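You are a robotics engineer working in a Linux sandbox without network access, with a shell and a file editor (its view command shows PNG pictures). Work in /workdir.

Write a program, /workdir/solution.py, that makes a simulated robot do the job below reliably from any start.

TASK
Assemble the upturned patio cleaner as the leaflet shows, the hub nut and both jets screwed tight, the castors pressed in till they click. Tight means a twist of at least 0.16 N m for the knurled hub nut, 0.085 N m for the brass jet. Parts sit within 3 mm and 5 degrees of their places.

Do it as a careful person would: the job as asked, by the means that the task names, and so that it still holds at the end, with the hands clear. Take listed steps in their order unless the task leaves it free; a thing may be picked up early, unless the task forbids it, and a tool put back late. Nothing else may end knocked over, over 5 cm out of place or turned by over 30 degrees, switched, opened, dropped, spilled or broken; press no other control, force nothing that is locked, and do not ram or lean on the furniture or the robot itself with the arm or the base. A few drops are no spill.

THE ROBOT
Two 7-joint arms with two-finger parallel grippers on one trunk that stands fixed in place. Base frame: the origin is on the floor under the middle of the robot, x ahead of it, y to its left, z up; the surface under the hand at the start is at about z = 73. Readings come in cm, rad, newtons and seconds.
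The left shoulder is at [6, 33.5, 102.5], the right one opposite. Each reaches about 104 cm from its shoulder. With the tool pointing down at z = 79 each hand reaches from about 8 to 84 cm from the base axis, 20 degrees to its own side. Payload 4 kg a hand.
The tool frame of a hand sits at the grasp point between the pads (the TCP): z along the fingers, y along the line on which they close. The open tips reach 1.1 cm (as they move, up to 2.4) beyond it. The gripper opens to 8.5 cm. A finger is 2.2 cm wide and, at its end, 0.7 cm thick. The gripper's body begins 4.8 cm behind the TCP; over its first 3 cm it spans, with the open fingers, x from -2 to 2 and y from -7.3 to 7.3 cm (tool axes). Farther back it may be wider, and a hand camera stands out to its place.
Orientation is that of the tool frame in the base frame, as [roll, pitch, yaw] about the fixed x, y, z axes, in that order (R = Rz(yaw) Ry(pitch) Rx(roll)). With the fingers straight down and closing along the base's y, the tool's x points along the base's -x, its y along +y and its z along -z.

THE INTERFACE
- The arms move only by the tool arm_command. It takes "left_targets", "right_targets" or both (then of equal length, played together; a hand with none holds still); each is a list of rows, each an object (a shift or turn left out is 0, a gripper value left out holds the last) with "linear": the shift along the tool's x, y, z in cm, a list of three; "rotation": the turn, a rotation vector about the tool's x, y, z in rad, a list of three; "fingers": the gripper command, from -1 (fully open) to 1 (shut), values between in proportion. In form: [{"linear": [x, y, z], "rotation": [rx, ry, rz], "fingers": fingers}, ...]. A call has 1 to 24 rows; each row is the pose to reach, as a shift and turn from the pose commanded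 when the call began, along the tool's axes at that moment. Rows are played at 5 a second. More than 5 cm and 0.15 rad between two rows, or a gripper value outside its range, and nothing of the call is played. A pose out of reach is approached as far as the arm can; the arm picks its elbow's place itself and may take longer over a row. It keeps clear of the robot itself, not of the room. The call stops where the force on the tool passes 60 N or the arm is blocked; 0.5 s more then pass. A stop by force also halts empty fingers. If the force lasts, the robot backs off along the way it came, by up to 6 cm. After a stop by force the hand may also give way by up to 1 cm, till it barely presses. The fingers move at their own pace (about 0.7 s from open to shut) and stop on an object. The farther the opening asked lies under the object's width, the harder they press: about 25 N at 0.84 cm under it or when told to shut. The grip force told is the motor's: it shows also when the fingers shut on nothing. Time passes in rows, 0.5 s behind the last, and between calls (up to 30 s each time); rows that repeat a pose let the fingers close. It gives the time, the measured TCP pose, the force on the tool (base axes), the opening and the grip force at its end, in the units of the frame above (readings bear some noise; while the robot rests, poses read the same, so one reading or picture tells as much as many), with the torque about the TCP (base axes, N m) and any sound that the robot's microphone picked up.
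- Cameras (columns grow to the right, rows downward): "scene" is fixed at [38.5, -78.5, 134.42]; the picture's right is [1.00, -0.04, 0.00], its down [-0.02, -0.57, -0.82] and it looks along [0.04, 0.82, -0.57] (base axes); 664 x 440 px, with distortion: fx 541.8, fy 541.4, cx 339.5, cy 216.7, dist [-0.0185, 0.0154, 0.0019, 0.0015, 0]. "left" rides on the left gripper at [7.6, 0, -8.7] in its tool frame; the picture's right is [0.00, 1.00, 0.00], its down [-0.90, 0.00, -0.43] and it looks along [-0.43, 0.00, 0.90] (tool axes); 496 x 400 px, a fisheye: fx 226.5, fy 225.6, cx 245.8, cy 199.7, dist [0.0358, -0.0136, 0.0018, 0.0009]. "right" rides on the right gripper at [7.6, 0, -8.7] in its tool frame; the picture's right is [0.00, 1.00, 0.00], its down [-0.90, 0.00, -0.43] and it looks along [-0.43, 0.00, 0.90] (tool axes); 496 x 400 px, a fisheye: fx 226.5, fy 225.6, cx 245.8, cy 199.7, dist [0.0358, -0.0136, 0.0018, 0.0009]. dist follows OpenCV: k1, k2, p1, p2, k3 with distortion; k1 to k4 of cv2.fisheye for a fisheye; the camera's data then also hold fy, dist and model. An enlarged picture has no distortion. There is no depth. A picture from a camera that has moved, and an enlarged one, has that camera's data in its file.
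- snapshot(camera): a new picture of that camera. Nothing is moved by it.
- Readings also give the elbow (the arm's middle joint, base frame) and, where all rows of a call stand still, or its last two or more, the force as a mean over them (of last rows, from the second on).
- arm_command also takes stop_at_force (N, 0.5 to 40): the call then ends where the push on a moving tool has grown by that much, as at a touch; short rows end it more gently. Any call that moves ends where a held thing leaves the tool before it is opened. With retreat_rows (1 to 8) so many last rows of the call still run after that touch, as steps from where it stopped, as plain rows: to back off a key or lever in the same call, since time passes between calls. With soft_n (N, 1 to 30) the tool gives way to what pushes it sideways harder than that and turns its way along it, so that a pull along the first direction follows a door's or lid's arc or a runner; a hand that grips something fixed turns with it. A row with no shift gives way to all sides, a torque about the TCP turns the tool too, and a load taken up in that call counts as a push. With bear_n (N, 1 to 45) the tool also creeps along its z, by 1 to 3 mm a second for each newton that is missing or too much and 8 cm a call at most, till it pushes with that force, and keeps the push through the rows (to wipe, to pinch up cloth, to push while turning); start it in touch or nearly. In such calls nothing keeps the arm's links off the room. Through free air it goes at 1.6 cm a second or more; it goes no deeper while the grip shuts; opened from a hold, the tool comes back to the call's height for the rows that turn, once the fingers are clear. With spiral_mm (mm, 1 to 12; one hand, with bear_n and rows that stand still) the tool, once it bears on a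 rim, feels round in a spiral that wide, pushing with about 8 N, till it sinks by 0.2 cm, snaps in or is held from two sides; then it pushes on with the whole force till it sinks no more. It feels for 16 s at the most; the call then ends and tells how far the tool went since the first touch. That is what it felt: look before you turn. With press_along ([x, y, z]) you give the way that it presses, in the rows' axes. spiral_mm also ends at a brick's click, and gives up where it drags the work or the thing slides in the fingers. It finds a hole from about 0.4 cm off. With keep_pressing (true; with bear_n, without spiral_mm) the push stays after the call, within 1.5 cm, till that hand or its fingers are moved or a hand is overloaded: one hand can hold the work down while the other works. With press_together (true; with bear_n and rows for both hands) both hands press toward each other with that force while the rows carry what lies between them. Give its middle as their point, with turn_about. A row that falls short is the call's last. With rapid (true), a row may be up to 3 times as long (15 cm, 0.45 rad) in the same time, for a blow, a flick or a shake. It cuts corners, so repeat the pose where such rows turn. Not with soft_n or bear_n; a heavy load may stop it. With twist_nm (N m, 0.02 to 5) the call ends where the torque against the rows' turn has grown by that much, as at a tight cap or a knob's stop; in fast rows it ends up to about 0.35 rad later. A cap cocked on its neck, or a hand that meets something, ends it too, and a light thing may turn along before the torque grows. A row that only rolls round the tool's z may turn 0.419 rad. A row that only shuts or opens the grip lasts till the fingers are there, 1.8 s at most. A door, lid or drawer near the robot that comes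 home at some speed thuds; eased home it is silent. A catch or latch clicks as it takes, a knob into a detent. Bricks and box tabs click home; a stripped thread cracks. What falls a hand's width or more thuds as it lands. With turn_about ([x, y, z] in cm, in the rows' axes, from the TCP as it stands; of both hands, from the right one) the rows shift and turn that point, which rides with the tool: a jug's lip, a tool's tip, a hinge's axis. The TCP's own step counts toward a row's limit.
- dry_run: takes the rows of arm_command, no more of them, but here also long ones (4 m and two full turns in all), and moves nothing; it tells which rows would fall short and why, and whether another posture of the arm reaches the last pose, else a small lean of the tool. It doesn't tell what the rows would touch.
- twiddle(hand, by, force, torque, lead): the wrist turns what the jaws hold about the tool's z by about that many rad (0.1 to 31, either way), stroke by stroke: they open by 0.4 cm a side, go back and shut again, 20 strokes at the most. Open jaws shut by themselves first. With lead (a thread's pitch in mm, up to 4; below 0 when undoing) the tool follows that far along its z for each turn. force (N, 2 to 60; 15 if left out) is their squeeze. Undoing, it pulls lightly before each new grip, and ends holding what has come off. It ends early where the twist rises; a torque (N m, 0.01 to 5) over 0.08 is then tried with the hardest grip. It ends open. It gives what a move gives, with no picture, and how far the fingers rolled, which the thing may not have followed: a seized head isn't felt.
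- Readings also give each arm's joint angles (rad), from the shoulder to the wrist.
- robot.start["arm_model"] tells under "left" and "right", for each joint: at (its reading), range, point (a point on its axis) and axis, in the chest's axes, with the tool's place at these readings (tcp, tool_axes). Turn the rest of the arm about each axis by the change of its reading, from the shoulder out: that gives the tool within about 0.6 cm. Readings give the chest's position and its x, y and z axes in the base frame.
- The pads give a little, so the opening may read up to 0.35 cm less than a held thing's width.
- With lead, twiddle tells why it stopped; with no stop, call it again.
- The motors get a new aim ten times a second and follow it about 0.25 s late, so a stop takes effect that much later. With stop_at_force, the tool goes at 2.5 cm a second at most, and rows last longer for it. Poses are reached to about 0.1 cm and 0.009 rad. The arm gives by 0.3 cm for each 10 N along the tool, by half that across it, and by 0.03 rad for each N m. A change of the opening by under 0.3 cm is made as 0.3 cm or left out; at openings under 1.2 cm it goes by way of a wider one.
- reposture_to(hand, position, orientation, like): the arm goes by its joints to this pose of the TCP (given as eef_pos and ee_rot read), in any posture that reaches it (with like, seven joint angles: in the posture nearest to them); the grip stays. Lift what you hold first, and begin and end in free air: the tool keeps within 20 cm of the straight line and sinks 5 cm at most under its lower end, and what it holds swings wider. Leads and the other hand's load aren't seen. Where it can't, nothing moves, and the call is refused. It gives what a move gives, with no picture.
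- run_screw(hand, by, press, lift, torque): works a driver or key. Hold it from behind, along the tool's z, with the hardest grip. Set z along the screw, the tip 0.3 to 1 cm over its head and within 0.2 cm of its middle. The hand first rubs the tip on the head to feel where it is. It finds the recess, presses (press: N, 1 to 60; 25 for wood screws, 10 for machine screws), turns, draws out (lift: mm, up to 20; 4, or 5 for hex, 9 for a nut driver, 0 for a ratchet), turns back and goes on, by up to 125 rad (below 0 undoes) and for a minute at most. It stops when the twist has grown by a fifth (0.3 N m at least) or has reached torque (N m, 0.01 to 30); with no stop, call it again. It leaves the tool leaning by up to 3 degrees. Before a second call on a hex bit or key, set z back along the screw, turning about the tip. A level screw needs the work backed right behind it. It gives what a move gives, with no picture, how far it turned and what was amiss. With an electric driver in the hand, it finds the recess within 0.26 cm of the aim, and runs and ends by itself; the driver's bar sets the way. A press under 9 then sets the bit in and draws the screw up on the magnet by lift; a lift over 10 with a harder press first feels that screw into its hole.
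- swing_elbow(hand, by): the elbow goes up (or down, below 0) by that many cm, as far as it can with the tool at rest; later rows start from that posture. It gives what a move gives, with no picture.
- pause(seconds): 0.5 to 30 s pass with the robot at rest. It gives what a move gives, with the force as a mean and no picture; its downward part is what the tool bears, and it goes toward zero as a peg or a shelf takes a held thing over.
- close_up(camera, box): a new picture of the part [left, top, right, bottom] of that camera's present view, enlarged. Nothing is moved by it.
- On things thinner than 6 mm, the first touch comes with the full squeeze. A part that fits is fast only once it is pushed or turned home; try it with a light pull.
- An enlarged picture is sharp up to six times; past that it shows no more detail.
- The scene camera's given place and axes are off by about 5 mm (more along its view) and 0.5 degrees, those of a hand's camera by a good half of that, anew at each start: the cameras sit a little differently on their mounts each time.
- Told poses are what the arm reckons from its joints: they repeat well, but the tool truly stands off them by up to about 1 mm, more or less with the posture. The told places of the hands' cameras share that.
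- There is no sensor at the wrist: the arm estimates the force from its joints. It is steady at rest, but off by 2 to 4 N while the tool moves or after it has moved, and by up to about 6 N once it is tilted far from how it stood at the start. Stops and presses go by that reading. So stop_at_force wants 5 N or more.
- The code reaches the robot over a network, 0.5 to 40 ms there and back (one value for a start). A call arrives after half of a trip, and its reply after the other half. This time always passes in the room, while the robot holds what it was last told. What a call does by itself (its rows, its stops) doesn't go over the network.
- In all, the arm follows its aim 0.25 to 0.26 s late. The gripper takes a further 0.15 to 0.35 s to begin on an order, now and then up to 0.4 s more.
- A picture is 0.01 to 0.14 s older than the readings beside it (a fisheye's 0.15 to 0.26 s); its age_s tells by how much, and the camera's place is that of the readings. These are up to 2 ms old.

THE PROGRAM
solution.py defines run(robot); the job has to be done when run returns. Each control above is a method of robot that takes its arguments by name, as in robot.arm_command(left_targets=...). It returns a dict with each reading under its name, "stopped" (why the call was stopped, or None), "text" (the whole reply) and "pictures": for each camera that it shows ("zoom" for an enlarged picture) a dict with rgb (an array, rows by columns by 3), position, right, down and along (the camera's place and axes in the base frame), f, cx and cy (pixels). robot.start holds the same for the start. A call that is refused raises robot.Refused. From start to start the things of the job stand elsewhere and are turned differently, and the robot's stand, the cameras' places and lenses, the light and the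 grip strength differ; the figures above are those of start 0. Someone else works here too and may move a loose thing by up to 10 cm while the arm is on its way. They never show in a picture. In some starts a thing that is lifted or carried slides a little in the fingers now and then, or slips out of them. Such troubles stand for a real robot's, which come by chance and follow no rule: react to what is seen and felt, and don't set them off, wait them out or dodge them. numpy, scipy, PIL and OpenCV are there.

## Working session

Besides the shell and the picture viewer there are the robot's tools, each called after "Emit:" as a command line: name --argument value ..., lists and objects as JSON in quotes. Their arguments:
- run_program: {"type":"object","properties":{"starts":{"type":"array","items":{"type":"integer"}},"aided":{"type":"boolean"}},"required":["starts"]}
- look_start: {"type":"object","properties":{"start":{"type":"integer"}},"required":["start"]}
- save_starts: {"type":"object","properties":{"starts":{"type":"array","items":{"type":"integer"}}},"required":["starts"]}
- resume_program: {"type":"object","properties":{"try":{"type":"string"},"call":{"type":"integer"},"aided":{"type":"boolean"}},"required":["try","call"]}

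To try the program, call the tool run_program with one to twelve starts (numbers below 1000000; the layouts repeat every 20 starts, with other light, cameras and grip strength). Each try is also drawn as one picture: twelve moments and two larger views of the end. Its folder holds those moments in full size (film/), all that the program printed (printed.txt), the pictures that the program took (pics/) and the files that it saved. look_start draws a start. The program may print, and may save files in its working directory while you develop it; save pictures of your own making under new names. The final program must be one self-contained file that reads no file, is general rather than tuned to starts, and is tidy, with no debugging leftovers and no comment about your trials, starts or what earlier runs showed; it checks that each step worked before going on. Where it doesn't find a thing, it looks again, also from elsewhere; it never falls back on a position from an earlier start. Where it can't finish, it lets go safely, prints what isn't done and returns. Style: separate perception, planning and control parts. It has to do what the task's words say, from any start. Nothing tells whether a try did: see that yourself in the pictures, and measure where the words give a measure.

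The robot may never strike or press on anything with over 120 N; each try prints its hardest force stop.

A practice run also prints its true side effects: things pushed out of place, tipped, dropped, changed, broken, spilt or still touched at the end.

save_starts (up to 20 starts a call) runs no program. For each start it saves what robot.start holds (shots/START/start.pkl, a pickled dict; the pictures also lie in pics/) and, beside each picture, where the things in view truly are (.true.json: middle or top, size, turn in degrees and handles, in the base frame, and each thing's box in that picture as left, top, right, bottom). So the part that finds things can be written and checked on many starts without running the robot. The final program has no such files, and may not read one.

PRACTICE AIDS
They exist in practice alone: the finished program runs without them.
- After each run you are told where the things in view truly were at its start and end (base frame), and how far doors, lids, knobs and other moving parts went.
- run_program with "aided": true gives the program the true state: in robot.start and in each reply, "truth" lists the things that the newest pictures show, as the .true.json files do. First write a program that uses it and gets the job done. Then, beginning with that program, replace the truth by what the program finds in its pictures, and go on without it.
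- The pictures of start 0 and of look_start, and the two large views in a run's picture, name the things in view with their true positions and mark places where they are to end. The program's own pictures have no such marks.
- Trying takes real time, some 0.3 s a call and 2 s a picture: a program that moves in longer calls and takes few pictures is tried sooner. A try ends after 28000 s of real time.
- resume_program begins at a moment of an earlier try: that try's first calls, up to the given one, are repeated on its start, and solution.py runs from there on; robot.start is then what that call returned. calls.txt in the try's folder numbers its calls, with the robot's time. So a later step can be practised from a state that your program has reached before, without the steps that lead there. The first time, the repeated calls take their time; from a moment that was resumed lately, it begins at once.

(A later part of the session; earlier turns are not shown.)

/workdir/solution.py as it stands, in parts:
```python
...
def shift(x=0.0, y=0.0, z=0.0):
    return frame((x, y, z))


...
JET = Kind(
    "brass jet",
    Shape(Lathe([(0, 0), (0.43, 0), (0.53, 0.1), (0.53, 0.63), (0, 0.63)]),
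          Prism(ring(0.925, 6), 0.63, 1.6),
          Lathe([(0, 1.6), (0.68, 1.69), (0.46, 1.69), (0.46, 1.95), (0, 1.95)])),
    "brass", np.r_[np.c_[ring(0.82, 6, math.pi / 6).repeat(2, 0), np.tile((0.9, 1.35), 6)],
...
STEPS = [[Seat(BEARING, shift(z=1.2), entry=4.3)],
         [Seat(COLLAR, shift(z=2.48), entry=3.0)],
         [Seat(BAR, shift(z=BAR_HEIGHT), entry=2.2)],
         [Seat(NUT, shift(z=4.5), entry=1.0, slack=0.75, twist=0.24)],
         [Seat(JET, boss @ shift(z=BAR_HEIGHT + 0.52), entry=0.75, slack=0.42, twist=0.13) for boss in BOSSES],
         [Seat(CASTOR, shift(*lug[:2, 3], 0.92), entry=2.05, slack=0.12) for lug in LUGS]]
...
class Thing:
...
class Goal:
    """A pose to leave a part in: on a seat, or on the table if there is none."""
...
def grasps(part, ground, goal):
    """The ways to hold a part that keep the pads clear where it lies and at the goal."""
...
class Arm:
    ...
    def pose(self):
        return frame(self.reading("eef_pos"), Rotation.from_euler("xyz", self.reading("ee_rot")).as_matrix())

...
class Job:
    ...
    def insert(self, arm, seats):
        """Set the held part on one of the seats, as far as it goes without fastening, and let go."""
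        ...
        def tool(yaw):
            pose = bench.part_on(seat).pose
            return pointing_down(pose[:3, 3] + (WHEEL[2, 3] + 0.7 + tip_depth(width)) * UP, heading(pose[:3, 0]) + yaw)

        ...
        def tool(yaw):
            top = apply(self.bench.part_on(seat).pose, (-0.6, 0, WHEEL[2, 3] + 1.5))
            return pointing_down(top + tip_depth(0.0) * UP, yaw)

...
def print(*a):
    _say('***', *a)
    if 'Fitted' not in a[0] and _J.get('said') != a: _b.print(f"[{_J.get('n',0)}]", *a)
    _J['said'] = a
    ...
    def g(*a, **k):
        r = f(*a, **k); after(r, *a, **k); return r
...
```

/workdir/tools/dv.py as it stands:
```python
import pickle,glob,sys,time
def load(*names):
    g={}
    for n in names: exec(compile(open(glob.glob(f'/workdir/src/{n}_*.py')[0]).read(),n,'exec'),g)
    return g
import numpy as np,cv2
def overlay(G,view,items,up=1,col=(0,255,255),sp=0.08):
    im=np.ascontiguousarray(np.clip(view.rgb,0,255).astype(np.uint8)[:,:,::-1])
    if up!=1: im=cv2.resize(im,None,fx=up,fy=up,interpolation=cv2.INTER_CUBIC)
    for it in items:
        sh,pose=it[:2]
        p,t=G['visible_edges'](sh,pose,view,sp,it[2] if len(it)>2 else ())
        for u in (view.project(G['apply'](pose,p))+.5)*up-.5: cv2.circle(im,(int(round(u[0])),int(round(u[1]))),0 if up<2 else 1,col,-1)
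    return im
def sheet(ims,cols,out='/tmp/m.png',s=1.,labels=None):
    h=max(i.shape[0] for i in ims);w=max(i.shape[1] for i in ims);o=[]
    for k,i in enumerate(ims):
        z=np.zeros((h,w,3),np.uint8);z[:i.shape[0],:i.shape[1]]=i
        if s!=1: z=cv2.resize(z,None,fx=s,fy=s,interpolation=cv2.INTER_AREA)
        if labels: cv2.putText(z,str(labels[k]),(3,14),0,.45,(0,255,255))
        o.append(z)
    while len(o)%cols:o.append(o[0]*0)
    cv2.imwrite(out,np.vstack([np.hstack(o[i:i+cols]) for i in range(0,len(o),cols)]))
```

```bash
cd /workdir && cat src/g_planning*
```

```text
HOVER = 9.5
CLOSE_LOOK = 3.0
PAD_CLEARANCE = 0.09
WRIST = 31.0
DEAD_END = 12.0
SLIDE_LENGTHS = (0.5, 0.8, 1.05, 1.3, 1.8, 3.2)
EYE = (7.6, 0.0, -8.7)
LEANING_TILTS = (0.0, -0.25, 0.25, -0.5, 0.5)
HINGE_TILT = 0.6
TURNING_TILTS = (0.0, -0.3, 0.3, -0.61, 0.61, -0.785, 0.785, -0.96, 0.96)


@dataclasses.dataclass(eq=False)
class Goal:
    """A pose to leave a part in: on a seat, or on the table if there is none."""

    pose: np.ndarray
    seat: Seat = None
    cost: float = 0.0


@dataclasses.dataclass(eq=False)
class Grasp:
    """The tool's pose in a part's frame, the part's width there, and how much wider the fingers open.

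    A part with a hinge, a frame in its own, swings on the pads about that frame's y till it is the other way up.
    """

    tool: np.ndarray
    width: float
    cost: float = 0.0
    spare: float = 1.4
    hinge: np.ndarray = None

    def swung(self, share=1.0):
        """The tool's pose in the part's frame after this share of the swing."""
        if self.hinge is None:
            return self.tool
        return self.hinge @ turn(y=share * (HINGE_TILT - math.pi)) @ inverse(self.hinge) @ self.tool


@dataclasses.dataclass(eq=False)
class Move:
    arm: object
    part: Thing
    grasp: Grasp
    goal: Goal
    cost: float


@dataclasses.dataclass(eq=False)
class Slide(Move):
    """A move along the ground: the fingers go a level approach, press, pinch or push the part, and go a stroke."""

    manner: str
    approach: np.ndarray
    stroke: np.ndarray


def trailing_yaw(deck):
    """The castors' yaw in the deck's frame: along the bar, wheels to the right as in the leaflet."""
    return 0.0 if deck.pose[1, 0] > 0 else math.pi


def seat_goals(bench, seats):
    goals = []
    for seat in seats:
        for index, yaw in enumerate(yaws(2 if seat.kind is BAR else 24)):
            pose = bench.home(seat) @ turn(z=trailing_yaw(bench.deck)) @ yaw
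            goals.append(Goal(pose, seat, 0.3 if seat.kind is CASTOR and index else 0.0))
    return goals


def deepest(axes, offsets, width, floors):
    """For pads shifted across the tool by each offset: how far their tips may reach along it.

    axes is the tool's frame in the part's; floors lists poses of the part, each with a height to stay above.
    """
    depths = np.full(len(offsets), np.inf)
    for pose, floor in floors:
        across, closing, along, height = (pose @ axes)[2]
        room = height + across * offsets - abs(across) * PAD_HALF_WIDTH - abs(closing) * (width / 2 + 1.0) - floor
        depths = np.minimum(depths, room / max(-along, 0.01))
    return depths


def pad_place(grip, axes, floors):
    """Where across and along the fingers the pads cover most of a grip's faces, and how well."""
    offsets = span(-1.0, 1.0, 0.05)
    places = np.c_[offsets, 0 * offsets, np.minimum(deepest(axes, offsets, grip.width, floors), 1.6)]
    half_x, half_z = grip.patch
    faces = apply(inverse(axes) @ grip.place, grid(np.linspace(-half_x, half_x, 5), [0.0],
                                                   np.linspace(-half_z, half_z, 5)))
    inside = np.minimum(PAD_HALF_WIDTH - abs(faces[:, 0] - places[:, :1]), places[:, 2:] - faces[:, 2])
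    cover = np.clip(inside + 0.1, 0, 0.7).mean(1) / 0.7 - 0.03 * abs(offsets)
    return places[cover.argmax()], cover.max()


def firm_grasps(part, goal, floors):
    """The ways to hold a part by its kind's grips, as it lies and in the goal's attitude."""
    turning = likeness(part.pose, goal) < 0.9
    for grip, side in itertools.product(part.kind.grips, (1, -1)):
        across = side * (part.pose @ grip.place)[:3, 1]
        if max(abs(across[2]), abs((goal @ grip.place)[2, 1])) > (0.4 if len(part.kind.grips) == 1 else 0.15):
            continue
        down = unit(across * across[2] - UP)
        upright = frame(apply(part.pose, grip.place[:3, 3]), np.c_[np.cross(across, down), across, down])
        for tilt in TURNING_TILTS if turning else LEANING_TILTS:
            axes = inverse(part.pose) @ upright @ turn(y=tilt)
            if (goal @ axes)[2, 2] < -0.5:
                place, cover = pad_place(grip, axes, floors)
                if cover > 0.15:
                    yield Grasp(axes @ shift(*place) @ shift(z=-tip_depth(grip.width)), grip.width,
                                2 * (1 - cover) + 2 * (not turning) * tilt ** 2)


def makeshift_grasps(part, goal, floors, least_hold=0.3):
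    """The ways to pinch a part between any two opposite spots, good for carrying it to a better place."""
    cloud = part.kind.shape.cloud
    cloud = cloud[::len(cloud) // 2500 + 1]
    lengthwise = heading(part.pose[:3, 0 if part.kind is BAR or abs(part.pose[2, 2]) > 0.7 else 2])
    for yaw, tilt in itertools.product(lengthwise + np.arange(12) * math.pi / 12, (0.0, -0.3, 0.3, -0.6, 0.6)):
        axes = inverse(part.pose) @ pointing_down(part.middle, yaw) @ turn(y=tilt)
        if (goal @ axes)[2, 2] > -0.5:
            continue
        x, y, z = apply(inverse(axes), cloud).T
        offsets = span(max(x.min() - 0.6, -4.2), min(x.max() + 0.6, 4.2), max(0.3, np.ptp(x) / 20))
        for offset, depth in zip(offsets, np.minimum(deepest(axes, offsets, 3.0, floors), z.min() + 3.3)):
            inside = np.minimum(PAD_HALF_WIDTH - abs(x - offset), depth - z)
            between = np.flatnonzero(inside > -0.25)
            if len(between) < 10:
                continue
            low, high = y[between].min(), y[between].max()
            touches = [between[abs(y[between] - side) < 0.05] for side in (low, high)]
            hold = min(np.percentile(inside[touch], 60) for touch in touches)
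            skew = math.dist(*((x[touch].mean(), z[touch].mean()) for touch in touches)) / (high - low + 0.01)
            if hold > least_hold and skew < 0.3 and 0.7 < high - low < 6.2:
                tool = axes @ shift(offset, (low + high) / 2, depth - tip_depth(high - low))
                cost = 0.8 + 2 * max(0.7 - hold, 0) + 3 * skew + 0.1 * abs(offset) + tilt ** 2
                yield from (Grasp(tool @ side, high - low, cost) for side in yaws(2))


def hinged_grasps(floors):
    """The ways to hold an upturned bar by one boss, with the hand leaning away from the rest of it."""
    for grip, side in itertools.product(BOSS_GRIPS, yaws(2)):
        axes = grip.place @ turn(y=-HINGE_TILT) @ side
        place, cover = pad_place(grip, axes, floors)
        if cover > 0.15:
            yield Grasp(axes @ shift(*place) @ shift(z=-tip_depth(grip.width)), grip.width, 1 - cover, hinge=grip.place)


def pinches(part, ground):
    """The ways to pinch a part where there is little room, if only with the pads' edges."""
    for grasp in makeshift_grasps(part, part.pose, [(part.pose, ground + PAD_CLEARANCE)], least_hold=0.0):
        yield dataclasses.replace(grasp, spare=0.7)


def presses(part):
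    """The ways to set the shut fingers on a part's top, as grasps of no width."""
    cloud = apply(part.pose, part.kind.shape.cloud)
    top = cloud[cloud[:, 2] > cloud[:, 2].max() - 0.12]
    for spot in top[np.unique(np.round(top[:, :2] / 0.7), axis=0, return_index=True)[1]][:24]:
        for yaw, offset in itertools.product(np.arange(16) * math.pi / 8, (0.0, -0.8, 0.8)):
            tool = pointing_down(spot + tip_depth(0.0) * UP, yaw) @ shift(offset)
            cost = 0.3 * abs(offset) + min(0.3 * part.away(tool[:3, 3]), 1.0)
            yield Grasp(inverse(part.pose) @ tool, 0.0, cost, spare=0.0)


def pushes(part, ground, ahead):
    """The ways to set the shut fingers, or one open finger, at a part's back, leaning to reach under things."""
    back = ((apply(part.pose, part.kind.shape.cloud) - part.middle) @ ahead).min()
    for (gap, tilt), side in itertools.product(((0.0, 0.0), (0.0, 0.3), (OPEN, 0.45), (OPEN, 0.6)), yaws(2)):
        tool = pointing_down((*part.middle[:2], ground), heading(ahead)) @ turn(y=-tilt) @ side
        tool = tool @ turn(z=QUARTER * (gap > 0))
        tips = grid((-PAD_HALF_WIDTH, PAD_HALF_WIDTH), (-gap / 2, gap / 2), [tip_depth(gap)]) @ tool[:3, :3].T
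        height = 0.2 + 0.7 * math.sin(tilt) * (gap > 0)
        step = (back - np.sort(tips @ ahead)[1 if gap else -1]) * ahead + (height - tips[:, 2].min()) * UP
        yield Grasp(inverse(part.pose) @ shift(*step) @ tool, gap, 1.0 + tilt, spare=0.0)


def grasps(part, ground, goal):
    """The ways to hold a part that keep the pads clear where it lies and at the goal."""
    floors = [(part.pose, ground + PAD_CLEARANCE), (goal.pose, TABLE + PAD_CLEARANCE)]
    if goal.seat:
        return list(firm_grasps(part, goal.pose, [*floors, (np.eye(4), part.kind.keep_off)]))
    if part.kind is BAR and likeness(part.pose, goal.pose) < -0.5:
        return list(hinged_grasps(floors[:1]))
    return [*firm_grasps(part, goal.pose, floors), *makeshift_grasps(part, goal.pose, floors)]


def tipped(kind, pose, angle):
    """A part's pose on the table after it is tipped toward its nearest rest by up to this angle."""
    rest = max(kind.rests, key=lambda rest: likeness(rest, pose))
    spin = rotation_vector(swing(pose[:3, :3] @ rest[2, :3], UP))
    middle = shift(*apply(pose, kind.middle))
    pose = middle @ turn(*unit(spin) * min(angle, np.linalg.norm(spin))) @ inverse(middle) @ pose
    return raised(pose, TABLE - Thing(kind, pose).bottom)


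def fallen(kind, pose):
    """The part as it will lie when it is let go in this pose."""
    nearly = 0.5 < max(likeness(rest, pose) for rest in kind.rests) < 0.98
    return Thing(kind, tipped(kind, pose, math.pi) if nearly else pose)


def descent(pose, tool, hinge):
    """The tool's poses on the way down to a part's pose on the table.

    A hanging bar is lowered in an arc about its far end, which is drawn along a little so that it can't jam.
    """
    if hinge is None:
        return [raised(pose @ tool, height) for height in (HOVER, 1.5)]
    pivot = shift(*(pose @ hinge)[:3, 3])
    along = unit((pose - pivot)[:3, 3] * (1, 1, 0))
    return [shift(*BAR_SWING * (1.2 * (1 - math.cos(angle)) * along + 0.97 * math.sin(angle) * UP)) @ pivot
            @ turn(*min(angle, 1.3) * np.cross(along, UP)) @ inverse(pivot) @ pose @ tool
            for angle in span(0.09, QUARTER, 0.25)[::-1]]


def resting_poses(part):
    """The poses to lay a part down in: usual ones or half way there, or tipped that way, or else as it lies."""
    kind = part.kind
    best = max(likeness(rest, part.pose) for rest in kind.rests)
    poses = [rest for rest in kind.rests if likeness(rest, part.pose) > best - 1e-6]
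    if best < -0.5 and kind is not BAR:
        poses = [fall for fall in kind.falls if abs(likeness(fall, part.pose)) < 0.3]
    if poses:
        yield all_round(poses[0], 12)
    for angle in (0.0,) if best < -0.5 else (0.7, 0.0) if best < 0.9 else ():
        yield all_round(shift(*-part.middle[:2], -TABLE) @ tipped(kind, part.pose, angle), 12)


class Relief:
    """Heights over the table of what a hand has to keep off."""

    def __init__(self, things, clutter, spared=()):
        self.points = np.vstack([np.zeros((0, 3)), *(apply(thing.pose, thing.kind.shape.cloud) for thing in things)])
        heights = np.zeros(MAP_SIZE, np.float32)
        np.maximum.at(heights, map_cells(self.points), (self.points[:, 2] - TABLE).astype(np.float32))
        self.everything = cv2.dilate(np.maximum(heights, clutter), disc(1.0 / MAP_CELL))
        for point, radius in spared:
            cv2.circle(heights, tuple(int(cell) for cell in map_cells(point))[::-1], round(radius / MAP_CELL), 0.0, -1)
        self.bare = heights
        self.tight = cv2.dilate(heights, disc(0.2 / MAP_CELL))
        self.roomy = cv2.dilate(heights, disc(0.8 / MAP_CELL))
        self.clutter = cv2.dilate(clutter, disc(0.4 / MAP_CELL))

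    def undersides(self):
        """How far down things reach toward the table or the deck's floor; zero where there are none."""
        points = self.points[self.points[:, 2] > TABLE + DECK_FLOOR + 0.1]
        heights = np.full(MAP_SIZE, 99.0, np.float32)
        np.minimum.at(heights, map_cells(points), (points[:, 2] - TABLE).astype(np.float32))
        return cv2.erode(heights, disc(0.3 / MAP_CELL)) * (heights < 99.0)

    def covers(self, part):
        """Whether something hangs over a part, so that it can't be lifted."""
        points = apply(part.pose, part.kind.shape.cloud)
        return self.undersides[map_cells(points)].max() > points[:, 2].max() - TABLE - 0.1

    def cost(self, points, ducking=False):
        """Infinite if these points are in or, unless ducking, under something, else more the less room they have."""
        cells, heights = map_cells(points), points[:, 2] - TABLE
        if ducking:
            heights = np.where(heights < self.undersides[cells], np.inf, heights)
        tight, roomy, clutter = ((layer[cells] - heights).max()
                                 for layer in (self.bare if ducking else self.tight, self.roomy, self.clutter))
        return math.inf if tight > -0.02 else 1.5 * min(max(roomy, 0), 1) + 2.0 * min(max(clutter, 0), 4)

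    def room(self):
        """The level distances from all that stands higher than the deck's floor."""
        free = np.maximum(self.tight, self.clutter) < DECK_FLOOR + 0.1
        return cv2.distanceTransform(free.astype(np.uint8), cv2.DIST_L2, 5) * MAP_CELL

    def blocking(self, starts, ends):
        """How far something stands up into each of these lines of sight."""
        points = starts + span(0.05, 0.6, 0.025)[:, None, None] * (ends - starts)
        return np.clip((self.tight[map_cells(points)] + TABLE - points[..., 2]).max(0), 0, 2)

    def headroom(self, points):
        return (points[..., 2] - TABLE - self.everything[map_cells(points)]).min()


def spread(poses, points):
    """The points as carried by each of the poses."""
    return points @ poses[:, :3, :3].transpose(0, 2, 1) + poses[:, None, :3, 3]


def in_line(tools, pose):
    """Which of the tool poses lie about straight above or below this one."""
    cosines = ((tools[:, :3, :3] * pose[:3, :3]).sum((1, 2)) - 1) / 2
    return (np.hypot(*(tools[:, :2, 3] - pose[:2, 3]).T) < 1.5) & (cosines > math.cos(0.14))


class Planner:
    """Chooses arms, grasps and ways for one state of the bench."""

    def __init__(self, bench, without=None, seats=()):
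        things = [thing for thing in bench.things if thing is not without]
        spared = [(bench.home(seat)[:3, 3], 1.3 if seat.kind is JET else 2.35) for seat in seats]
        self.bench = bench
        self.relief = Relief(things, bench.clutter)
        self.relief_round_seats = Relief(things, bench.clutter, spared) if spared else self.relief
        self.placings = {}

    def costs(self, arm, tools, widths, spare=0.0, at_seat=False):
        """The cost of coming straight down to each of these tool poses; infinite where that can't be done."""
        tools, relief = np.array(tools), self.relief_round_seats if at_seat else self.relief
        costs = np.array([relief.cost(apply(tool, hand_points(round(width, 1), round(width + spare, 1))))
                          for tool, width in zip(tools, np.broadcast_to(widths, len(tools)))])
        wrists = tools[:, :3, 3] - WRIST * tools[:, :3, 2]
        costs[(wrists[:, 0] < 18) | (arm.sign * wrists[:, 1] < -36)] = np.inf
        free = np.flatnonzero(np.isfinite(costs))
        if len(free):
            above = shift(z=HOVER) @ tools[free]
            joints, margin = arm.kinematics.solve(above)
            margin = np.minimum(margin, arm.kinematics.solve(tools[free], joints)[1])
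            eyes, tips = spread(tools[free], np.array([EYE, (0.0, 0.0, 1.8)])).swapaxes(0, 1)
            steepness = np.arccos(unit(eyes + HOVER * UP - tools[free, :3, 3])[:, 2])
            mishaps = sum(in_line(tools[free], pose) for pose in arm.mishaps)
            costs[free] += (np.where(margin < 0.12, np.inf, 3 * np.maximum(0.5 - margin, 0))
                            + 0.5 * (1 + tools[free, 2, 2]) + 0.6 * np.maximum(steepness - 0.6, 0)
                            + 0.04 * abs(joints - arm.joints).sum(1) - 0.5 * in_line(tools[free], arm.pose)
                            + 0.01 * np.maximum(-arm.sign * wrists[free, 1], 0) + 1.0 * mishaps ** 2
                            + relief.blocking(tips, eyes + CLOSE_LOOK * UP))
        return costs

    def arc_costs(self, arm, ways):
        """The cost of following each of these rows of tool poses."""
        joints, margin = None, np.inf
        for poses in ways.swapaxes(0, 1):
            joints, reached = arm.kinematics.solve(poses, joints)
            margin = np.minimum(margin, reached)
        headroom = np.array([self.relief.headroom(spread(way[:-1], hand_points(2.0))) for way in ways])
        return np.where((margin > 0.15) & (headroom > 0.5), 3 * np.maximum(0.5 - margin, 0), np.inf)

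    def placing(self, arm, grasp, goals):
        """The best goal for a part held in this grasp, and its cost."""
        tool = grasp.swung()
        key = (arm.side, (tool.round(2) + 0.0).tobytes(), id(goals))
        if key not in self.placings:
            tools = [raised(goal.pose @ tool, goal.seat.slack if goal.seat else 0.0) for goal in goals]
            costs = self.costs(arm, tools, grasp.width, 1.0, at_seat=goals[0].seat is not None)
            costs += [goal.cost for goal in goals]
            if grasp.hinge is not None:
                costs += self.arc_costs(arm, np.array([descent(goal.pose, tool, grasp.hinge) for goal in goals]))
            self.placings[key] = (goals[costs.argmin()], costs.min(), goals)
        return self.placings[key][:2]

    def transfer(self, arms, part, goals):
        """The cheapest way to take a part to one of the goals in one go, or None."""
        if self.relief.covers(part):
            return None
        ground = part.bottom + 0.15 if self.bench.is_aloft(part) else self.bench.ground(part.middle)
        for height in (0.0, 0.5):
            move = self.cheapest(arms, part, grasps(part, ground + height, goals[0]), goals)
            if move:
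                return move
        return None

    def cheapest(self, arms, part, options, goals):
        """The cheapest move with one of these grasps, or None."""
        moves = []
        for arm, (spare, extra) in itertools.product(arms if options else (), ((1.4, 0.0), (0.7, 0.7))):
            if any(move.cost < 1.5 + extra for move in moves if move.arm is arm):
                continue
            costs = self.costs(arm, [part.pose @ grasp.tool for grasp in options],
                               [grasp.width for grasp in options], spare)
            costs += [grasp.cost + extra + 0.2 * arm.parked for grasp in options]
            for index in np.argsort(costs)[:6]:
                if np.isfinite(costs[index]):
                    goal, cost = self.placing(arm, options[index], goals)
                    grasp = dataclasses.replace(options[index], spare=spare)
                    moves.append(Move(arm, part, grasp, goal, costs[index] + cost))
        return min((move for move in moves if np.isfinite(move.cost)), key=lambda move: move.cost, default=None)

    def free_places(self, kind, poses, near):
        """Rounds of places on the table for a part, one in each of these poses, the roomiest and nearest first."""
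        room = cv2.distanceTransform((self.relief.everything == 0).astype(np.uint8), cv2.DIST_L2, 5) * MAP_CELL
        spots = grid(span(26, 64, 1.0), span(-32, 36, 1.0), [TABLE])
        outline = kind.shape.cloud[::len(kind.shape.cloud) // 150]
        rooms = np.array([room[map_cells(spots[:, None] + apply(pose, outline))].min(1) for pose in poses])
        worths = np.where(rooms > 0.5, np.minimum(rooms, 4.0) - 0.05 * np.linalg.norm(spots - near, axis=1), -np.inf)
        for _ in range(5):
            best = spots[worths.argmax(1)]
            yield [shift(*spot) @ pose for spot, pose, worth in zip(best, poses, worths.max(1)) if worth > -np.inf]
            worths[np.linalg.norm(spots - best[:, None], axis=2) < 10] = -np.inf

    def onward_cost(self, arms, part, goals):
        """The cost of going on to the goals from a stop, which is high where that takes another stop."""
        move = self.transfer(arms, part, goals)
        if move:
            return move.cost
        if part.kind is BAR and part.pose[2, 2] < -0.5:
            tools = [part.pose @ grasp.tool for grasp in hinged_grasps([(part.pose, TABLE + PAD_CLEARANCE)])]
            return DEAD_END + min(6.0, *(self.costs(arm, tools, BOSS_GRIPS[0].width, 1.4).min() for arm in arms))
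        return DEAD_END

    def detour(self, arms, part, goals):
        """The cheapest way to put a part where it can better be taken to the goals from, with its choice of stops."""
        for poses in () if self.relief.covers(part) else resting_poses(part):
            stops, move = [], None
            for places in self.free_places(part.kind, poses, part.middle):
                stops = stops + [Goal(pose, cost=self.onward_cost(arms, fallen(part.kind, pose), goals))
                                 for pose in places if not is_near(pose, part.pose, 2.0, 0.3)]
                move = self.transfer(arms, part, stops) if stops else None
                if move and move.cost < 8.0:
                    break
            if move:
                return move, stops
        return None, []

    def slides(self, arms, part, manner, options, approach, strokes):
        """The ways to slide a part, with the fingers set down in the best of these grasps, but an approach away."""
        def fingers(grasp):
            gaps = round(grasp.width, 1), round(grasp.width + grasp.spare, 1)
            return apply(part.pose @ grasp.tool, hand_points(*gaps))

        back = inverse(part.pose) @ shift(*-approach) @ part.pose
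        options = [dataclasses.replace(grasp, tool=back @ grasp.tool) for grasp in options]
        ducking = manner != "press"
        ranks = [grasp.cost + self.relief.cost(fingers(grasp) + approach, ducking) for grasp in options]
        options = [options[index] for index in np.argsort(ranks)[:60] if np.isfinite(ranks[index])]
        for arm in arms if options else ():
            costs = self.costs(arm, [part.pose @ grasp.tool for grasp in options],
                               [grasp.width for grasp in options], options[0].spare)
            costs += [grasp.cost + 3.0 * self.bench.vain_slides.count((part.kind, manner)) for grasp in options]
            for index, stroke in itertools.product(np.argsort(costs)[:min(8, np.isfinite(costs).sum())], strokes):
                sweep = sum(self.relief.cost(fingers(options[index]) + approach + share * stroke, ducking)
                            for share in (0.0, 0.35, 0.7, 1.0))
                yield Slide(arm, part, options[index], Goal(shift(*stroke) @ part.pose), costs[index] + 0.2 * sweep,
                            manner, approach, stroke)

    def free(self, arms, part):
        """The best way to slide a part that can't be taken toward the open, or None."""
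        cloud = apply(part.pose, part.kind.shape.cloud[::len(part.kind.shape.cloud) // 150])

        def gain(stroke):
            rooms = self.relief.room[map_cells(cloud + np.multiply.outer((0.0, 0.5, 1.0), stroke[None]))]
            return np.where(rooms > 0, np.sqrt(rooms), -4.0).mean(1) @ (-3, 1, 2)

        rays = [[stroke for stroke in np.outer(SLIDE_LENGTHS, level(index * math.pi / 8)) if gain(stroke) > 0.3]
                for index in range(16)]
        ground = self.bench.ground(part.middle)
        holds = list(pinches(part, ground))
        moves = list(self.slides(arms, part, "press", presses(part), np.zeros(3), sum(rays, [])))
        for strokes in filter(None, rays):
            ahead = unit(strokes[0])
            long_strokes = [stroke for stroke in strokes if stroke @ ahead > 1]
            moves += self.slides(arms, part, "pinch", holds, -ahead, long_strokes)
            for run_up in (0.4, 1.2):
                moves += self.slides(arms, part, "push", pushes(part, ground, ahead), run_up * ahead, strokes)
        flat_topped = abs(part.pose[2, 2]) > 0.95 and part.kind not in (JET, CASTOR)
        for move in moves:
            move.cost -= (2.0 if move.manner != "press" or flat_topped else 0.7) * gain(move.stroke)
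        return min((move for move in moves if np.isfinite(move.cost)), key=lambda move: move.cost, default=None)

    def route(self, arm, target):
        """How far to rise before crossing to a pose, and the postures to cross through; None if out of reach."""
        points, best = arm.bulk, None
        for height in (0.0, 12.0, 17.0, 22.0, 28.0):
            rises = [max(0.0, TABLE + height - apply(pose, points)[:, 2].min()) for pose in (arm.pose, target)]
            start, start_margin = arm.kinematics.solve([raised(arm.pose, rises[0])], arm.joints)
            end, end_margin = arm.kinematics.solve([raised(target, rises[1])])
            if start_margin[0] < -0.3 or end_margin[0] < 0:
                continue
            way = arm.kinematics.forward(np.linspace(start[0], end[0], 30))[0]
            headroom = self.relief.headroom(spread(way, points))
            ends = min(self.relief.headroom(apply(pose, points)) for pose in (arm.pose, target))
            if best is None or headroom > best[0] + 0.5:
                steps = max(1, math.ceil((abs(end - start)[0] / (0.7, 0.7, 0.7, 0.7, 0.7, 0.7, 1.7)).max()))
                best = headroom, rises, np.linspace(start[0], end[0], steps + 1)[1:]
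            if headroom > min(2.0, ends - 0.3):
                break
        return best and best[1:]
```

```bash
cd /workdir && cat src/h_control* dev/hooks.py tools/build.sh
```

```text
# ======================================================================================
# Control
# ======================================================================================

class Setback(Exception):
    """A step didn't go as planned. If the bench may have changed, it has to be looked over again."""

    def __init__(self, reason, changed=True):
        super().__init__(reason)
        self.changed = changed


class Refusal(Setback):
    """The robot refused a call, and nothing moved."""


class Slip(Setback):
    """A part left the fingers."""


class Missing(Setback):
    """A seat is empty."""


@contextlib.contextmanager
def errors_as_setbacks():
    """Treat a picture or plan that the arithmetic can't cope with like any other setback."""
    try:
        yield
    except (ArithmeticError, LookupError, ValueError, cv2.error) as error:
        raise Setback(f"no sense could be made of what was seen ({error!r})") from error


class Link:
    """The robot's controls, its newest readings and the clicks heard."""

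    def __init__(self, robot):
        self.robot = robot
        self.readings = robot.start
        self.still = False
        self.clicks = 0

    def call(self, control, **arguments):
        try:
            reply = getattr(self.robot, control)(**arguments)
        except self.robot.Refused as refusal:
            raise Refusal(f"{control} was refused: {refusal}", changed=False) from refusal
        if control != "close_up":
            self.readings, self.still = reply, control == "pause"
        self.clicks += any("heard" in line and ("snap" in line or "click" in line)
                           for line in reply["text"].splitlines())
        return reply


@dataclasses.dataclass(eq=False)
class Load:
    kind: Kind
    grasp: Grasp
    origin: np.ndarray

    @property
    def bulk(self):
        """Points on it in the tool's frame, wherever it may swing to."""
        shares = (0.0,) if self.grasp.hinge is None else span(0, 1, 0.25)
        return np.vstack([apply(inverse(self.grasp.swung(share)), self.kind.shape.cloud[::7]) for share in shares])


class Arm:
    """One arm with its gripper and camera."""

    def __init__(self, link, side):
        start = link.readings
        self.link, self.side, self.sign = link, side, 1 if side == "left" else -1
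        chest = frame(start["chest position"], Rotation.from_matrix(np.transpose(start["chest axes"])).as_matrix())
        self.kinematics = Kinematics(start["arm_model"][side], chest)
        self.lens = start["pictures"][side]
        self.camera = inverse(self.pose) @ camera_pose(self.lens)
        self.gains = white_balance(self.lens["rgb"])
        self.mount, self.mount_match = np.eye(4), 0.0
        self.load = None
        self.parked = False
        self.mishaps = []

    def reading(self, name):
        return self.link.readings[f"{self.side}_{name}"]

    @property
    def pose(self):
        return frame(self.reading("eef_pos"), Rotation.from_euler("xyz", self.reading("ee_rot")).as_matrix())

    @property
    def joints(self):
        return np.array(self.reading("joint angles"))

    @property
    def gap(self):
        return self.reading("finger_gap")

    @property
    def held(self):
        """The part in the fingers, where it is believed to be."""
        return Thing(self.load.kind, self.pose @ inverse(self.load.grasp.tool))

    @property
    def bulk(self):
        """Points on the hand and its load, in the tool's frame."""
        return np.vstack([hand_points(round(self.gap, 1)), *([self.load.bulk] if self.load else [])])

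    def move(self, control, **arguments):
        """Make a call that moves this arm, and notice if its load is gone."""
        reply = self.link.call(control, **arguments)
        self.parked = False
        if self.load and self.gap < self.load.grasp.width - 0.7:
            name, self.load = self.load.kind.name, None
            raise Slip(f"the {name} left the fingers")
        return reply

    def play(self, rows, **options):
        return self.move("arm_command", **{f"{self.side}_targets": rows}, **options)

    def line(self, target, step=2.5, touch=None):
        """Go straight to a pose; tells whether a touch of that many newtons, or anything else, stopped it."""
        options = {"stop_at_force": touch} if touch else {}
        for _ in range(8):
            way = inverse(self.pose) @ target
            linear, spin = way[:3, 3], rotation_vector(way)
            count = max(1, math.ceil(max(np.linalg.norm(linear) / step, np.linalg.norm(spin) / 0.12)))
            rows = [{"linear": (linear * share).tolist(), "rotation": (spin * share).tolist()}
                    for share in np.arange(1, min(count, 23) + 1) / count]
            if self.play(rows + rows[-1:], **options)["stopped"]:
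                return True
            if count <= 23:
                break
        return False

    def reach(self, target, step=2.5, touch=12.0):
        """Go straight to a pose through what should be free air."""
        for _ in range(2):
            if self.line(target, step, touch):
                raise Setback(f"the {self.side} hand was stopped: {self.link.readings['stopped']}")
            if distance(self.pose, target) < 0.25:
                break
        if distance(self.pose, target) > 0.6:
            raise Setback(f"the {self.side} hand fell short", changed=False)

    def touch_down(self, target, step, touch):
        """Feel the way to a pose; tells whether it was nearly reached. A stop has to repeat to be believed."""
        for _ in range(2):
            if not self.line(target, step, touch):
                return True
            if distance(self.pose, target) < 0.35:
                self.line(raised(self.pose, 0.1))
                return True
        return False

    def rise(self, height):
        if height > 0.05:
            self.line(raised(self.pose, height), 2.0)

    def cross(self, rises, postures, target):
        """Follow a planned route: up, through the postures, and down to the pose."""
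        self.rise(rises[0])
        poses = [*self.kinematics.forward(postures)[0][:-1], raised(target, rises[1])]
        for pose, joints in zip(poses, postures):
            self.reposture(pose, joints)
        if rises[1] > 0:
            self.reach(target)

    def reposture(self, pose, joints, splits=2):
        """Go to a pose by the joints, in shorter steps if the robot finds no way."""
        try:
            reply = self.move("reposture_to", hand=self.side, position=pose[:3, 3].tolist(), like=joints.tolist(),
                              orientation=Rotation.from_matrix(pose[:3, :3]).as_euler("xyz").tolist())
        except Refusal:
            if not splits:
                raise
            half_way = (self.joints + joints) / 2
            self.reposture(self.kinematics.forward(half_way[None])[0][0], half_way, splits - 1)
            self.reposture(pose, joints, splits - 1)
            return
        if reply["stopped"]:
            raise Setback(f"the {self.side} arm was stopped: {reply['stopped']}")

    def set_gap(self, gap):
        if gap > self.gap + 0.3:
            self.load = None
        if abs(gap - self.gap) > 0.2:
            self.play([{"fingers": float(np.clip(1 - 2 * gap / OPEN, -1, 1))}] * 2)

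    def bear(self, force, rows, spiral=None, way=(0.0, 0.0, 0.0)):
        """Push straight down with this force while going a level way, or after feeling round for a hole."""
        options = {"spiral_mm": spiral} if spiral else {}
        shares = np.clip(np.linspace(-0.25, 1.1, rows), 0, 1)
        return self.play([{"linear": (share * self.pose[:3, :3].T @ way).tolist()} for share in shares], bear_n=force,
                         press_along=(-self.pose[2, :3]).tolist(), **options)

    def twiddle(self, angle, twist):
        """Screw what is between the fingers by up to this angle; tells whether the twist was reached."""
        self.load = None
        reply = self.move("twiddle", hand=self.side, by=angle, torque=twist, lead=math.copysign(THREAD_LEAD_MM, angle))
        return "rose to the torque" in (reply["stopped"] or "")

    def look(self, point, radius):
        """An enlarged picture of what lies within a radius of a point."""
        if not self.link.still:
            self.link.call("pause", seconds=0.5)
        local = apply(inverse(self.pose @ self.camera @ self.mount), point)
        middle = (self.lens["cx"], self.lens["cy"]) + self.lens["f"] * unit(local[:2]) * math.acos(unit(local)[2])
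        size = np.array(self.lens["rgb"].shape[1::-1])
        half = np.clip(self.lens["f"] * math.atan2(radius, np.linalg.norm(local)), 30.0, size.min() / 2 - 1)
        middle = np.clip(middle, half, size - half)
        box = [int(value) for value in (*(middle - half), *(middle + half))]
        picture = self.link.call("close_up", camera=self.side, box=box)["pictures"]["zoom"]
        return View(picture, self.mount, [apply(self.pose, corners) for corners in hand_corners(self.gap)], self.gains)

    def calibrate(self):
        """Find how the camera sits on the hand from pictures of the open fingers."""
        views = [self.look(apply(self.pose, (0, side * 4.6, 0.3)), 2.6) for side in (-1, 1)]
        for view in views:
            view.pose = view.pose @ inverse(self.mount)
            view.clear[3:-3, 3:-3] = 1
        mount, score = find_mount(views, self.pose)
        if score > self.mount_match:
            self.mount, self.mount_match = mount, score


# ---- development hooks ----
import time as _time, pickle as _pickle, builtins as _b, os as _os
np.set_printoptions(suppress=True, precision=2, linewidth=200)
_J = {}
_log = open('log.txt', 'w')
def _say(*a):
    j = _J.get('job'); _b.print(f"[{_J.get('n',0)} {j.link.readings['clock'] if j else 0:.0f}s c{_time.process_time()-_J.setdefault('t0',_time.process_time()):.0f}]", *a, file=_log, flush=True)
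def print(*a):
    _say('***', *a)
    if 'Fitted' not in a[0] and _J.get('said') != a: _b.print(f"[{_J.get('n',0)}]", *a)
    _J['said'] = a
def _wrap(owner, name, after):
    f = getattr(owner, name) if owner is not None else globals()[name]
    def g(*a, **k):
        r = f(*a, **k); after(r, *a, **k); return r
    if owner is None: globals()[name] = g
    else: setattr(owner, name, g)
def _draw(tag, view, shape, pose, screens=()):
    im = np.ascontiguousarray(view.rgb[:, :, ::-1]).copy()
    p, _ = visible_edges(shape, pose, view, 0.1, screens)
    for u in view.project(apply(pose, p)) if len(p) else (): cv2.circle(im, (int(round(u[0])), int(round(u[1]))), 1, (0, 255, 255), -1)
    cv2.putText(im, f"{_J.get('n',0)} {tag}", (3, 14), 0, .5, (255, 0, 255), 1)
    cv2.imwrite(f"v{_J.get('n',0):04d}_{tag.split()[0]}.jpg", im, [1, 80])
def _init(r, job, robot): _J['job'] = job
_wrap(Job, '__init__', _init)
_T = {}
def _truth(r):
    j = _J.get('job')
    for t in r.get('truth') or ():
        p = t.get('centre'); n = t['name']
        if p is None or not any(w in n for w in ('deck', 'bearing', 'collar', 'spray', 'hub nut', 'castor', 'brass jet')): continue
        if j and any(a.load and np.linalg.norm(a.held.middle - p) < 2.5 for a in j.arms): continue
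        L = _T.setdefault(n, []); p = np.array(p)
        if not any(np.linalg.norm(p - q) < 0.35 for q in L):
            L.append(p)
            if _J.get('n', 0) > 66: _say('   TRUE', n, p, t.get('yaw'), 'tilt', t.get('tilt'))
def _call(r, link, control, **k):
    _J['n'] = _J.get('n', 0) + 1
    _truth(r)
    extra = [l for l in r['text'].split('\n') if not l.startswith(('left_', 'right_', 'clock', 'chest')) and 'joints allow' not in l and l.strip()]
    side = k.get('hand') or ('left' if 'left_targets' in k else 'right')
    if control == 'twiddle' or 'bear_n' in k or (control != 'close_up' and (r.get('stopped') or any('heard' in l for l in extra))):
        _say('  ', control, {a: b for a, b in k.items() if a in ('bear_n', 'spiral_mm', 'stop_at_force', 'by')}, r[side + '_eef_pos'], 'F', r[side + '_wrist_force'], 'gap', r[side + '_finger_gap'], ' | '.join(extra)[:330])
_wrap(Link, 'call', _call)
def _update(r, b, wide, close, wanted):
    _say('survey', r, 'votes', round(b.key_votes, 2), *[f"\n      {t.kind.name} {t.middle[0]:.1f},{t.middle[1]:.1f},{t.middle[2]:.1f} {math.degrees(heading(t.pose[:3,0])):.0f} lean {math.degrees(lean(t.pose)):.0f} s{t.score:.2f}" for t in b.things if t.score != 1])
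    _pickle.dump(dict(things=[(t.kind.name, t.pose, t.score) for t in b.things], clutter=b.clutter.astype(np.float16), mounts={a.side: a.mount for a in _J['job'].arms}), open(f"bench{_J['n']}.pkl", 'wb'))
_wrap(Bench, 'update', _update)
_wrap(Arm, 'calibrate', lambda r, a: _say('mount', a.side, difference(a.mount, np.eye(4))[:3], round(a.mount_match, 2)))
def _tilt(T): return f"tilt {math.degrees(math.acos(min(1, -T[2,2]))):.0f}{'u' if T[2,0]>0 else 'd'} camyaw {math.degrees(heading(T[:3,0])):.0f}"
def _choose(r, job, seats):
    m = r[0]; _say('CHOOSE', m.part.kind.name, m.part.middle, m.arm.side, f'cost {m.cost:.2f} w{m.grasp.width:.2f} grasp {m.grasp.cost:.2f} spare {m.grasp.spare}', 'pick', _tilt(m.part.pose @ m.grasp.tool), 'place', _tilt(m.goal.pose @ m.grasp.swung()), m.goal.pose[:3, 3], 'seat' if m.goal.seat else f'SLIDE {m.manner} {m.approach} {m.stroke}' if isinstance(m, Slide) else 'STOPOVER')
_wrap(Job, 'choose', _choose)
_last = {}
def _look(r, arm, *a, **k): _last['view'] = r
_wrap(Arm, 'look', _look)
_lap = Job.look_at_part
def _look_at_part(job, arm, part, afresh, **k):
    before = part.pose.copy()
    try: _lap(job, arm, part, afresh, **k)
    finally:
        _say(' part', part.kind.name, f's{part.score:.2f} lean {math.degrees(lean(part.pose)):.0f}', part.middle, difference(part.pose @ shift(*part.kind.middle), before @ shift(*part.kind.middle))); _draw('part ' + part.kind.name, _last['view'], part.kind.shape, part.pose)
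Job.look_at_part = _look_at_part
def _held(r, kind, expected, tool, view):
    d = difference(inverse(tool) @ r.pose @ shift(*kind.middle), inverse(tool) @ expected @ shift(*kind.middle))
    _say(' held', f's{r.score:.2f}', d, 'gap', [a.gap for a in _J['job'].arms if a.load]); _draw(f'held {r.score:.2f}', view, kind.shape, r.pose)
_wrap(None, 'find_held', _held)
def _near(r, shape, expected, pivot, view, screens, reach):
    _say(' seat', f's{r[1]:.2f}', difference(r[0] @ shift(*pivot), expected @ shift(*pivot)), f'deckz {r[0][2,3]:.2f}', _J.get('deck', '')); _draw(f'seat {r[1]:.2f}', view, shape, r[0], screens)
_wrap(None, 'find_near', _near)
_fd = Bench.follow_deck
def _follow(b, view, screens, **k):
    before = b.deck.pose.copy(); r = _fd(b, view, screens, **k)
    _J['deck'] = f'| deck s{b.deck.score:.2f} {difference(b.deck.pose, before)[[0,1,2,5]]} play {math.degrees(b.bar_play):.1f}'
    if b.deck.score < 0.5: _draw(f'deck {b.deck.score:.2f}', view, Shape(BOWL, *b.assembly().solids), b.deck.pose, screens); _say(_J['deck'])
    return r
Bench.follow_deck = _follow
def _seated(r, seat, home, yaw, view, screens):
    st = inverse(home) @ r.pose
    _say(' stance', seat.kind.name, st[:3, 3], f'lean {lean(st):.3f} yaw {math.degrees(heading(st[:3,0])):.0f} s{r.score:.2f}'); _draw('stance', view, seat.kind.shape, r.pose, screens)
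_wrap(None, 'find_seated', _seated)
_lg = Job.let_go
def _let_go(job, arm):
    if arm.load:
        for seat, p in job.bench.fitted.items():
            if seat not in job.done: _say(' release', p[:3, 3], 'F', arm.reading('wrist_force'))
    _lg(job, arm)
Job.let_go = _let_go
_SEATS = [s for st in STEPS for s in st]
_KINDS = {k.name: k for k in (DECK, RACK, BEARING, COLLAR, BAR, NUT, JET, CASTOR)}
def _dump(job):
    b = job.bench; ix = _SEATS.index
    if b.deck is None: return
    _pickle.dump(dict(things=[(t.kind.name, t.pose, float(t.score)) for t in [b.deck, *b.rack, *b.loose]], clutter=b.clutter[::2, ::2].astype(np.float16),
        mounts={a.side: a.mount for a in job.arms}, parked={a.side: a.parked for a in job.arms}, fitted={ix(s): p for s, p in b.fitted.items()}, done=[ix(s) for s in job.done],
        votes=b.key_votes, play=b.bar_play, start=_J.get('start')), open(f"state{_J['n']}.pkl", 'wb'))
def _restore(job, d):
    b = job.bench; b.clutter = d['clutter'].astype(np.float32).repeat(2, 0).repeat(2, 1); b.key_votes = d['votes']; b.first_clutter = b.clutter; b.bar_play = d['play']
    for name, pose, score in d['things']:
        t = Thing(_KINDS[name], pose, score)
        if t.kind is DECK: b.deck = t
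        elif t.kind is RACK: b.rack = [t]
        else: b.loose.append(t)
    b.fitted = {_SEATS[i]: p for i, p in d['fitted'].items()}; job.done = {_SEATS[i] for i in d['done']}; job.stale = False; job.seen = set(b.fitted); job.clicks_before = {s: 0 for s in b.fitted}; job.surveys = 1
    for a in job.arms: a.mount, a.mount_match, a.parked = d['mounts'][a.side], 1.0, d['parked'][a.side]
_adv = Job.advance
def _advance(job, step):
    _dump(job); return _adv(job, step)
Job.advance = _advance
_wb = white_balance
def white_balance(rgb): return _wb(rgb) if rgb.shape[2] else np.ones(3, np.float32)
def _keep_start(r, job, robot):
    s = dict(robot.start); s.pop('truth', None)
    for a in job.arms: a.gains = s.setdefault('gains' + a.side, a.gains)
    _say('gains', *[a.gains for a in job.arms])
    s['pictures'] = {k: {**p, 'rgb': np.zeros((*p['rgb'].shape[:2], 0), np.uint8)} for k, p in s['pictures'].items()}
    _J['start'] = s
_wrap(Job, '__init__', _keep_start)
_lc = Link.call
def _link_call(link, control, **k):
    try: return _lc(link, control, **k)
    except Setback:
        if control == 'reposture_to': _say('  REFUSED', np.array(k['position']), np.array(k['orientation']), 'like', np.array(k.get('like', 0)), 'from', link.readings[k['hand'] + '_joint angles'], link.readings[k['hand'] + '_eef_pos'])
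        raise
Link.call = _link_call
cd /workdir; cat src/*.py > solution.py; [ "$1" = final ] || cat dev/hooks.py >> solution.py; [ -n "$2" ] && cat $2 >> solution.py; python3 -c "import ast;ast.parse(open('solution.py').read())"; wc -l solution.py
```

```bash
cd /workdir && sh tools/build.sh final && cat > /tmp/t6.py <<'E'
import sys; sys.path.insert(0,'/workdir')
import solution as S, numpy as np, math
for ko in (-0.05,0.15,0.3):
    S.JET.keep_off=ko
    part=S.Thing(S.JET,S.shift(40,0,73)@S.JET.rests[0])
    goal=S.Goal(S.shift(50,0,76.8),S.STEPS[4][0])
    gs=S.grasps(part,73,goal)
    print(ko,[(round(g.cost,2),round(g.width,2),round(math.degrees(math.acos(-(part.pose@g.tool)[2,2]))),round(math.degrees(math.acos(-g.tool[2,2])))) for g in gs][::2])
E
python3 /tmp/t6.py
```

```text
2566 solution.py
-0.05 [(np.float64(1.15), 1.85, 35, 55), (np.float64(1.04), 1.85, 55, 35), (np.float64(1.18), 1.85, 45, 45)]
0.15 [(np.float64(1.39), 1.85, 35, 55), (np.float64(1.24), 1.85, 55, 35), (np.float64(1.44), 1.85, 45, 45)]
0.3 [(np.float64(1.61), 1.85, 35, 55), (np.float64(1.47), 1.85, 55, 35), (np.float64(1.62), 1.85, 45, 45)]
```

```bash
cd /workdir && cat /tmp/t5.py; ls; ls runs 2>/dev/null | tail -25; cat tools/vw.py tools/pl.py
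```

```text
import sys; sys.path.insert(0,'/workdir/tools')
from vw import *
ims=[]
for run,n,base,side,truth in [('037_start101',338,'037_start101',0,(48.5,16.2,78.4)),('037_start101',346,'037_start101',0,(48.5,16.2,78.4)),('037_start106',411,'037_start106',0,(52.8,15.9,78.5)),('034_start76',424,'034_start76',None,None),('038_start101',338,'037_start101',0,(48.2,16.2,78.4))]:
    J=job(base,66); b=J.bench
    num=lambda f:int(f.split('state')[-1][:-4])
    d=pickle.load(open(max((f for f in glob.glob(f'runs/{base}/state*.pkl') if num(f)<n),key=num),'rb'))
    S=[s for st in STEPS for s in st]; b.fitted={S[i]:p for i,p in d['fitted'].items()}; b.bar_play=d['play']; b.deck.pose=d['things'][0][1]
    if run[:3]=='038':
        calls=[int(l.split()[0]) for l in open(f'runs/{run}/calls.txt') if 'close_up' in l]
    j=pic(run,n); w=pic(run,n-1); arm=J.arms[0 if side is None else side]
    seat=[s for s in STEPS[4] if s not in b.fitted][0]
    view=View(j,arm.mount,[],arm.gains); b.follow_deck(View(w,arm.mount,[],arm.gains),[])
    b.fitted[seat]=shift(z=.42); screens=[(Shape(BOWL),b.deck.pose),b.part_on(seat).screen]; place=b.place(seat)[:3,3]
    for reach in (.3,1.):
        pose,score=find_near(b.assembly(seat),b.deck.pose,place,view,screens,reach)
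        print(run,n,'seat',reach,round(score,2),apply(pose,place)-b.home(seat)[:3,3])
        if score>.4: b.deck.pose=shift(*apply(pose,place)-b.home(seat)[:3,3])@b.deck.pose; break
    t=time.time(); seen=find_seated(seat,b.home(seat),0,view,[(Shape(BOWL,*b.assembly(seat).solids),b.deck.pose)])
    st=inverse(b.home(seat))@seen.pose; print('   ',st[:3,3],f'lean {lean(st):.2f} s{seen.score:.2f} {time.time()-t:.1f}s',seen.middle,truth)
    ims.append(cv2.resize(draw(view,[(JET.shape,seen.pose),(b.assembly(seat),b.deck.pose)],f'{run} {n}',.15),(330,330)))
cv2.imwrite('/tmp/m.png',np.hstack(ims))
dev
pics
runs
shots
solution.py
src
start0
tools
036_start89
036_start90
036_start91
037_start100
037_start101
037_start102
037_start103
037_start104
037_start105
037_start106
037_start107
037_start108
037_start109
038_start101
039_start101
040_start110
040_start111
040_start112
040_start113
040_start114
040_start115
040_start116
040_start117
040_start118
040_start119
import sys; sys.path.insert(0,'/workdir/tools')
from pl import *
import json,cv2
from dv import sheet
def pic(run,n):
    calls=[int(l.split()[0]) for l in open(f'/workdir/runs/{run}/calls.txt') if 'close_up' in l]
    fs=sorted(glob.glob(f'/workdir/runs/{run}/pics/*_zoom.json'),key=lambda f:int(f.split('/')[-1].split('_')[0]))
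    f=fs[calls.index(n)-len(calls)]; j=json.load(open(f)); j['rgb']=cv2.imread(f[:-5]+'.png')[:,:,::-1]; return j
def draw(view,items,label='',sp=.08):
    im=np.ascontiguousarray(view.rgb[:,:,::-1]).copy()
    for k,(sh,pose) in enumerate(items):
        p,_=visible_edges(sh,pose,view,sp)
        for u in view.project(apply(pose,p)) if len(p) else (): cv2.circle(im,(int(round(u[0])),int(round(u[1]))),1,((0,255,255),(255,255,0),(255,0,255))[k%3],-1)
    cv2.putText(im,label,(3,14),0,.5,(255,0,255),1); return im
import sys,glob,pickle,types,time,math,numpy as np
sys.path.insert(0,'/workdir/tools')
np.set_printoptions(suppress=True,precision=2,linewidth=200)
M=types.ModuleType('sol'); sys.modules['sol']=M
for f in sorted(glob.glob('/workdir/src/*.py')): exec(compile(open(f).read(),f,'exec'),M.__dict__)
globals().update({k:v for k,v in M.__dict__.items() if not k.startswith('__')})
KINDS={k.name:k for k in M.__dict__.values() if isinstance(k,Kind) and k is not ROUND_OF_DECK}
def job(run,n=None):
    s=int(run.split('start')[1])%20
    fs=sorted(glob.glob(f'/workdir/runs/{run}/bench*.pkl'),key=lambda f:int(f.split('bench')[1][:-4]))
    f=fs[0] if n is None else min(fs,key=lambda f:abs(int(f.split('bench')[1][:-4])-n))
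    d=pickle.load(open(f,'rb'))
    J=Job(types.SimpleNamespace(start=pickle.load(open(f'/workdir/shots/{s}/start.pkl','rb'))))
    b=J.bench; b.clutter=d['clutter'].astype(np.float32); b.first_clutter=pickle.load(open(fs[0],'rb'))['clutter']
    for name,pose,score in d['things']:
        t=Thing(KINDS[name],pose,score)
        if name=='deck': b.deck=t
        elif name=='castor rack': b.rack=[t]
        elif score==1:
            seat=min((s for st in STEPS for s in st if s.kind is t.kind),key=lambda s:distance(b.home(s),pose))
            b.fitted[seat]=inverse(b.home(seat))@pose; J.done.add(seat)
        else: b.loose.append(t)
    import cv2,os
    for a in J.arms:
        a.mount=d['mounts'][a.side]
        fs=sorted(glob.glob(f'/workdir/runs/{run}/pics/000_{a.side}.png'))
        if fs: a.gains=white_balance(cv2.imread(fs[0])[:,:,::-1])
        else: print('no start picture')
    return J
def tl(T): return f"tilt {math.degrees(math.acos(np.clip(-T[2,2],-1,1))):.0f}{'u' if T[2,0]>0 else 'd'} yaw {math.degrees(heading(T[:3,0])):.0f}"
```

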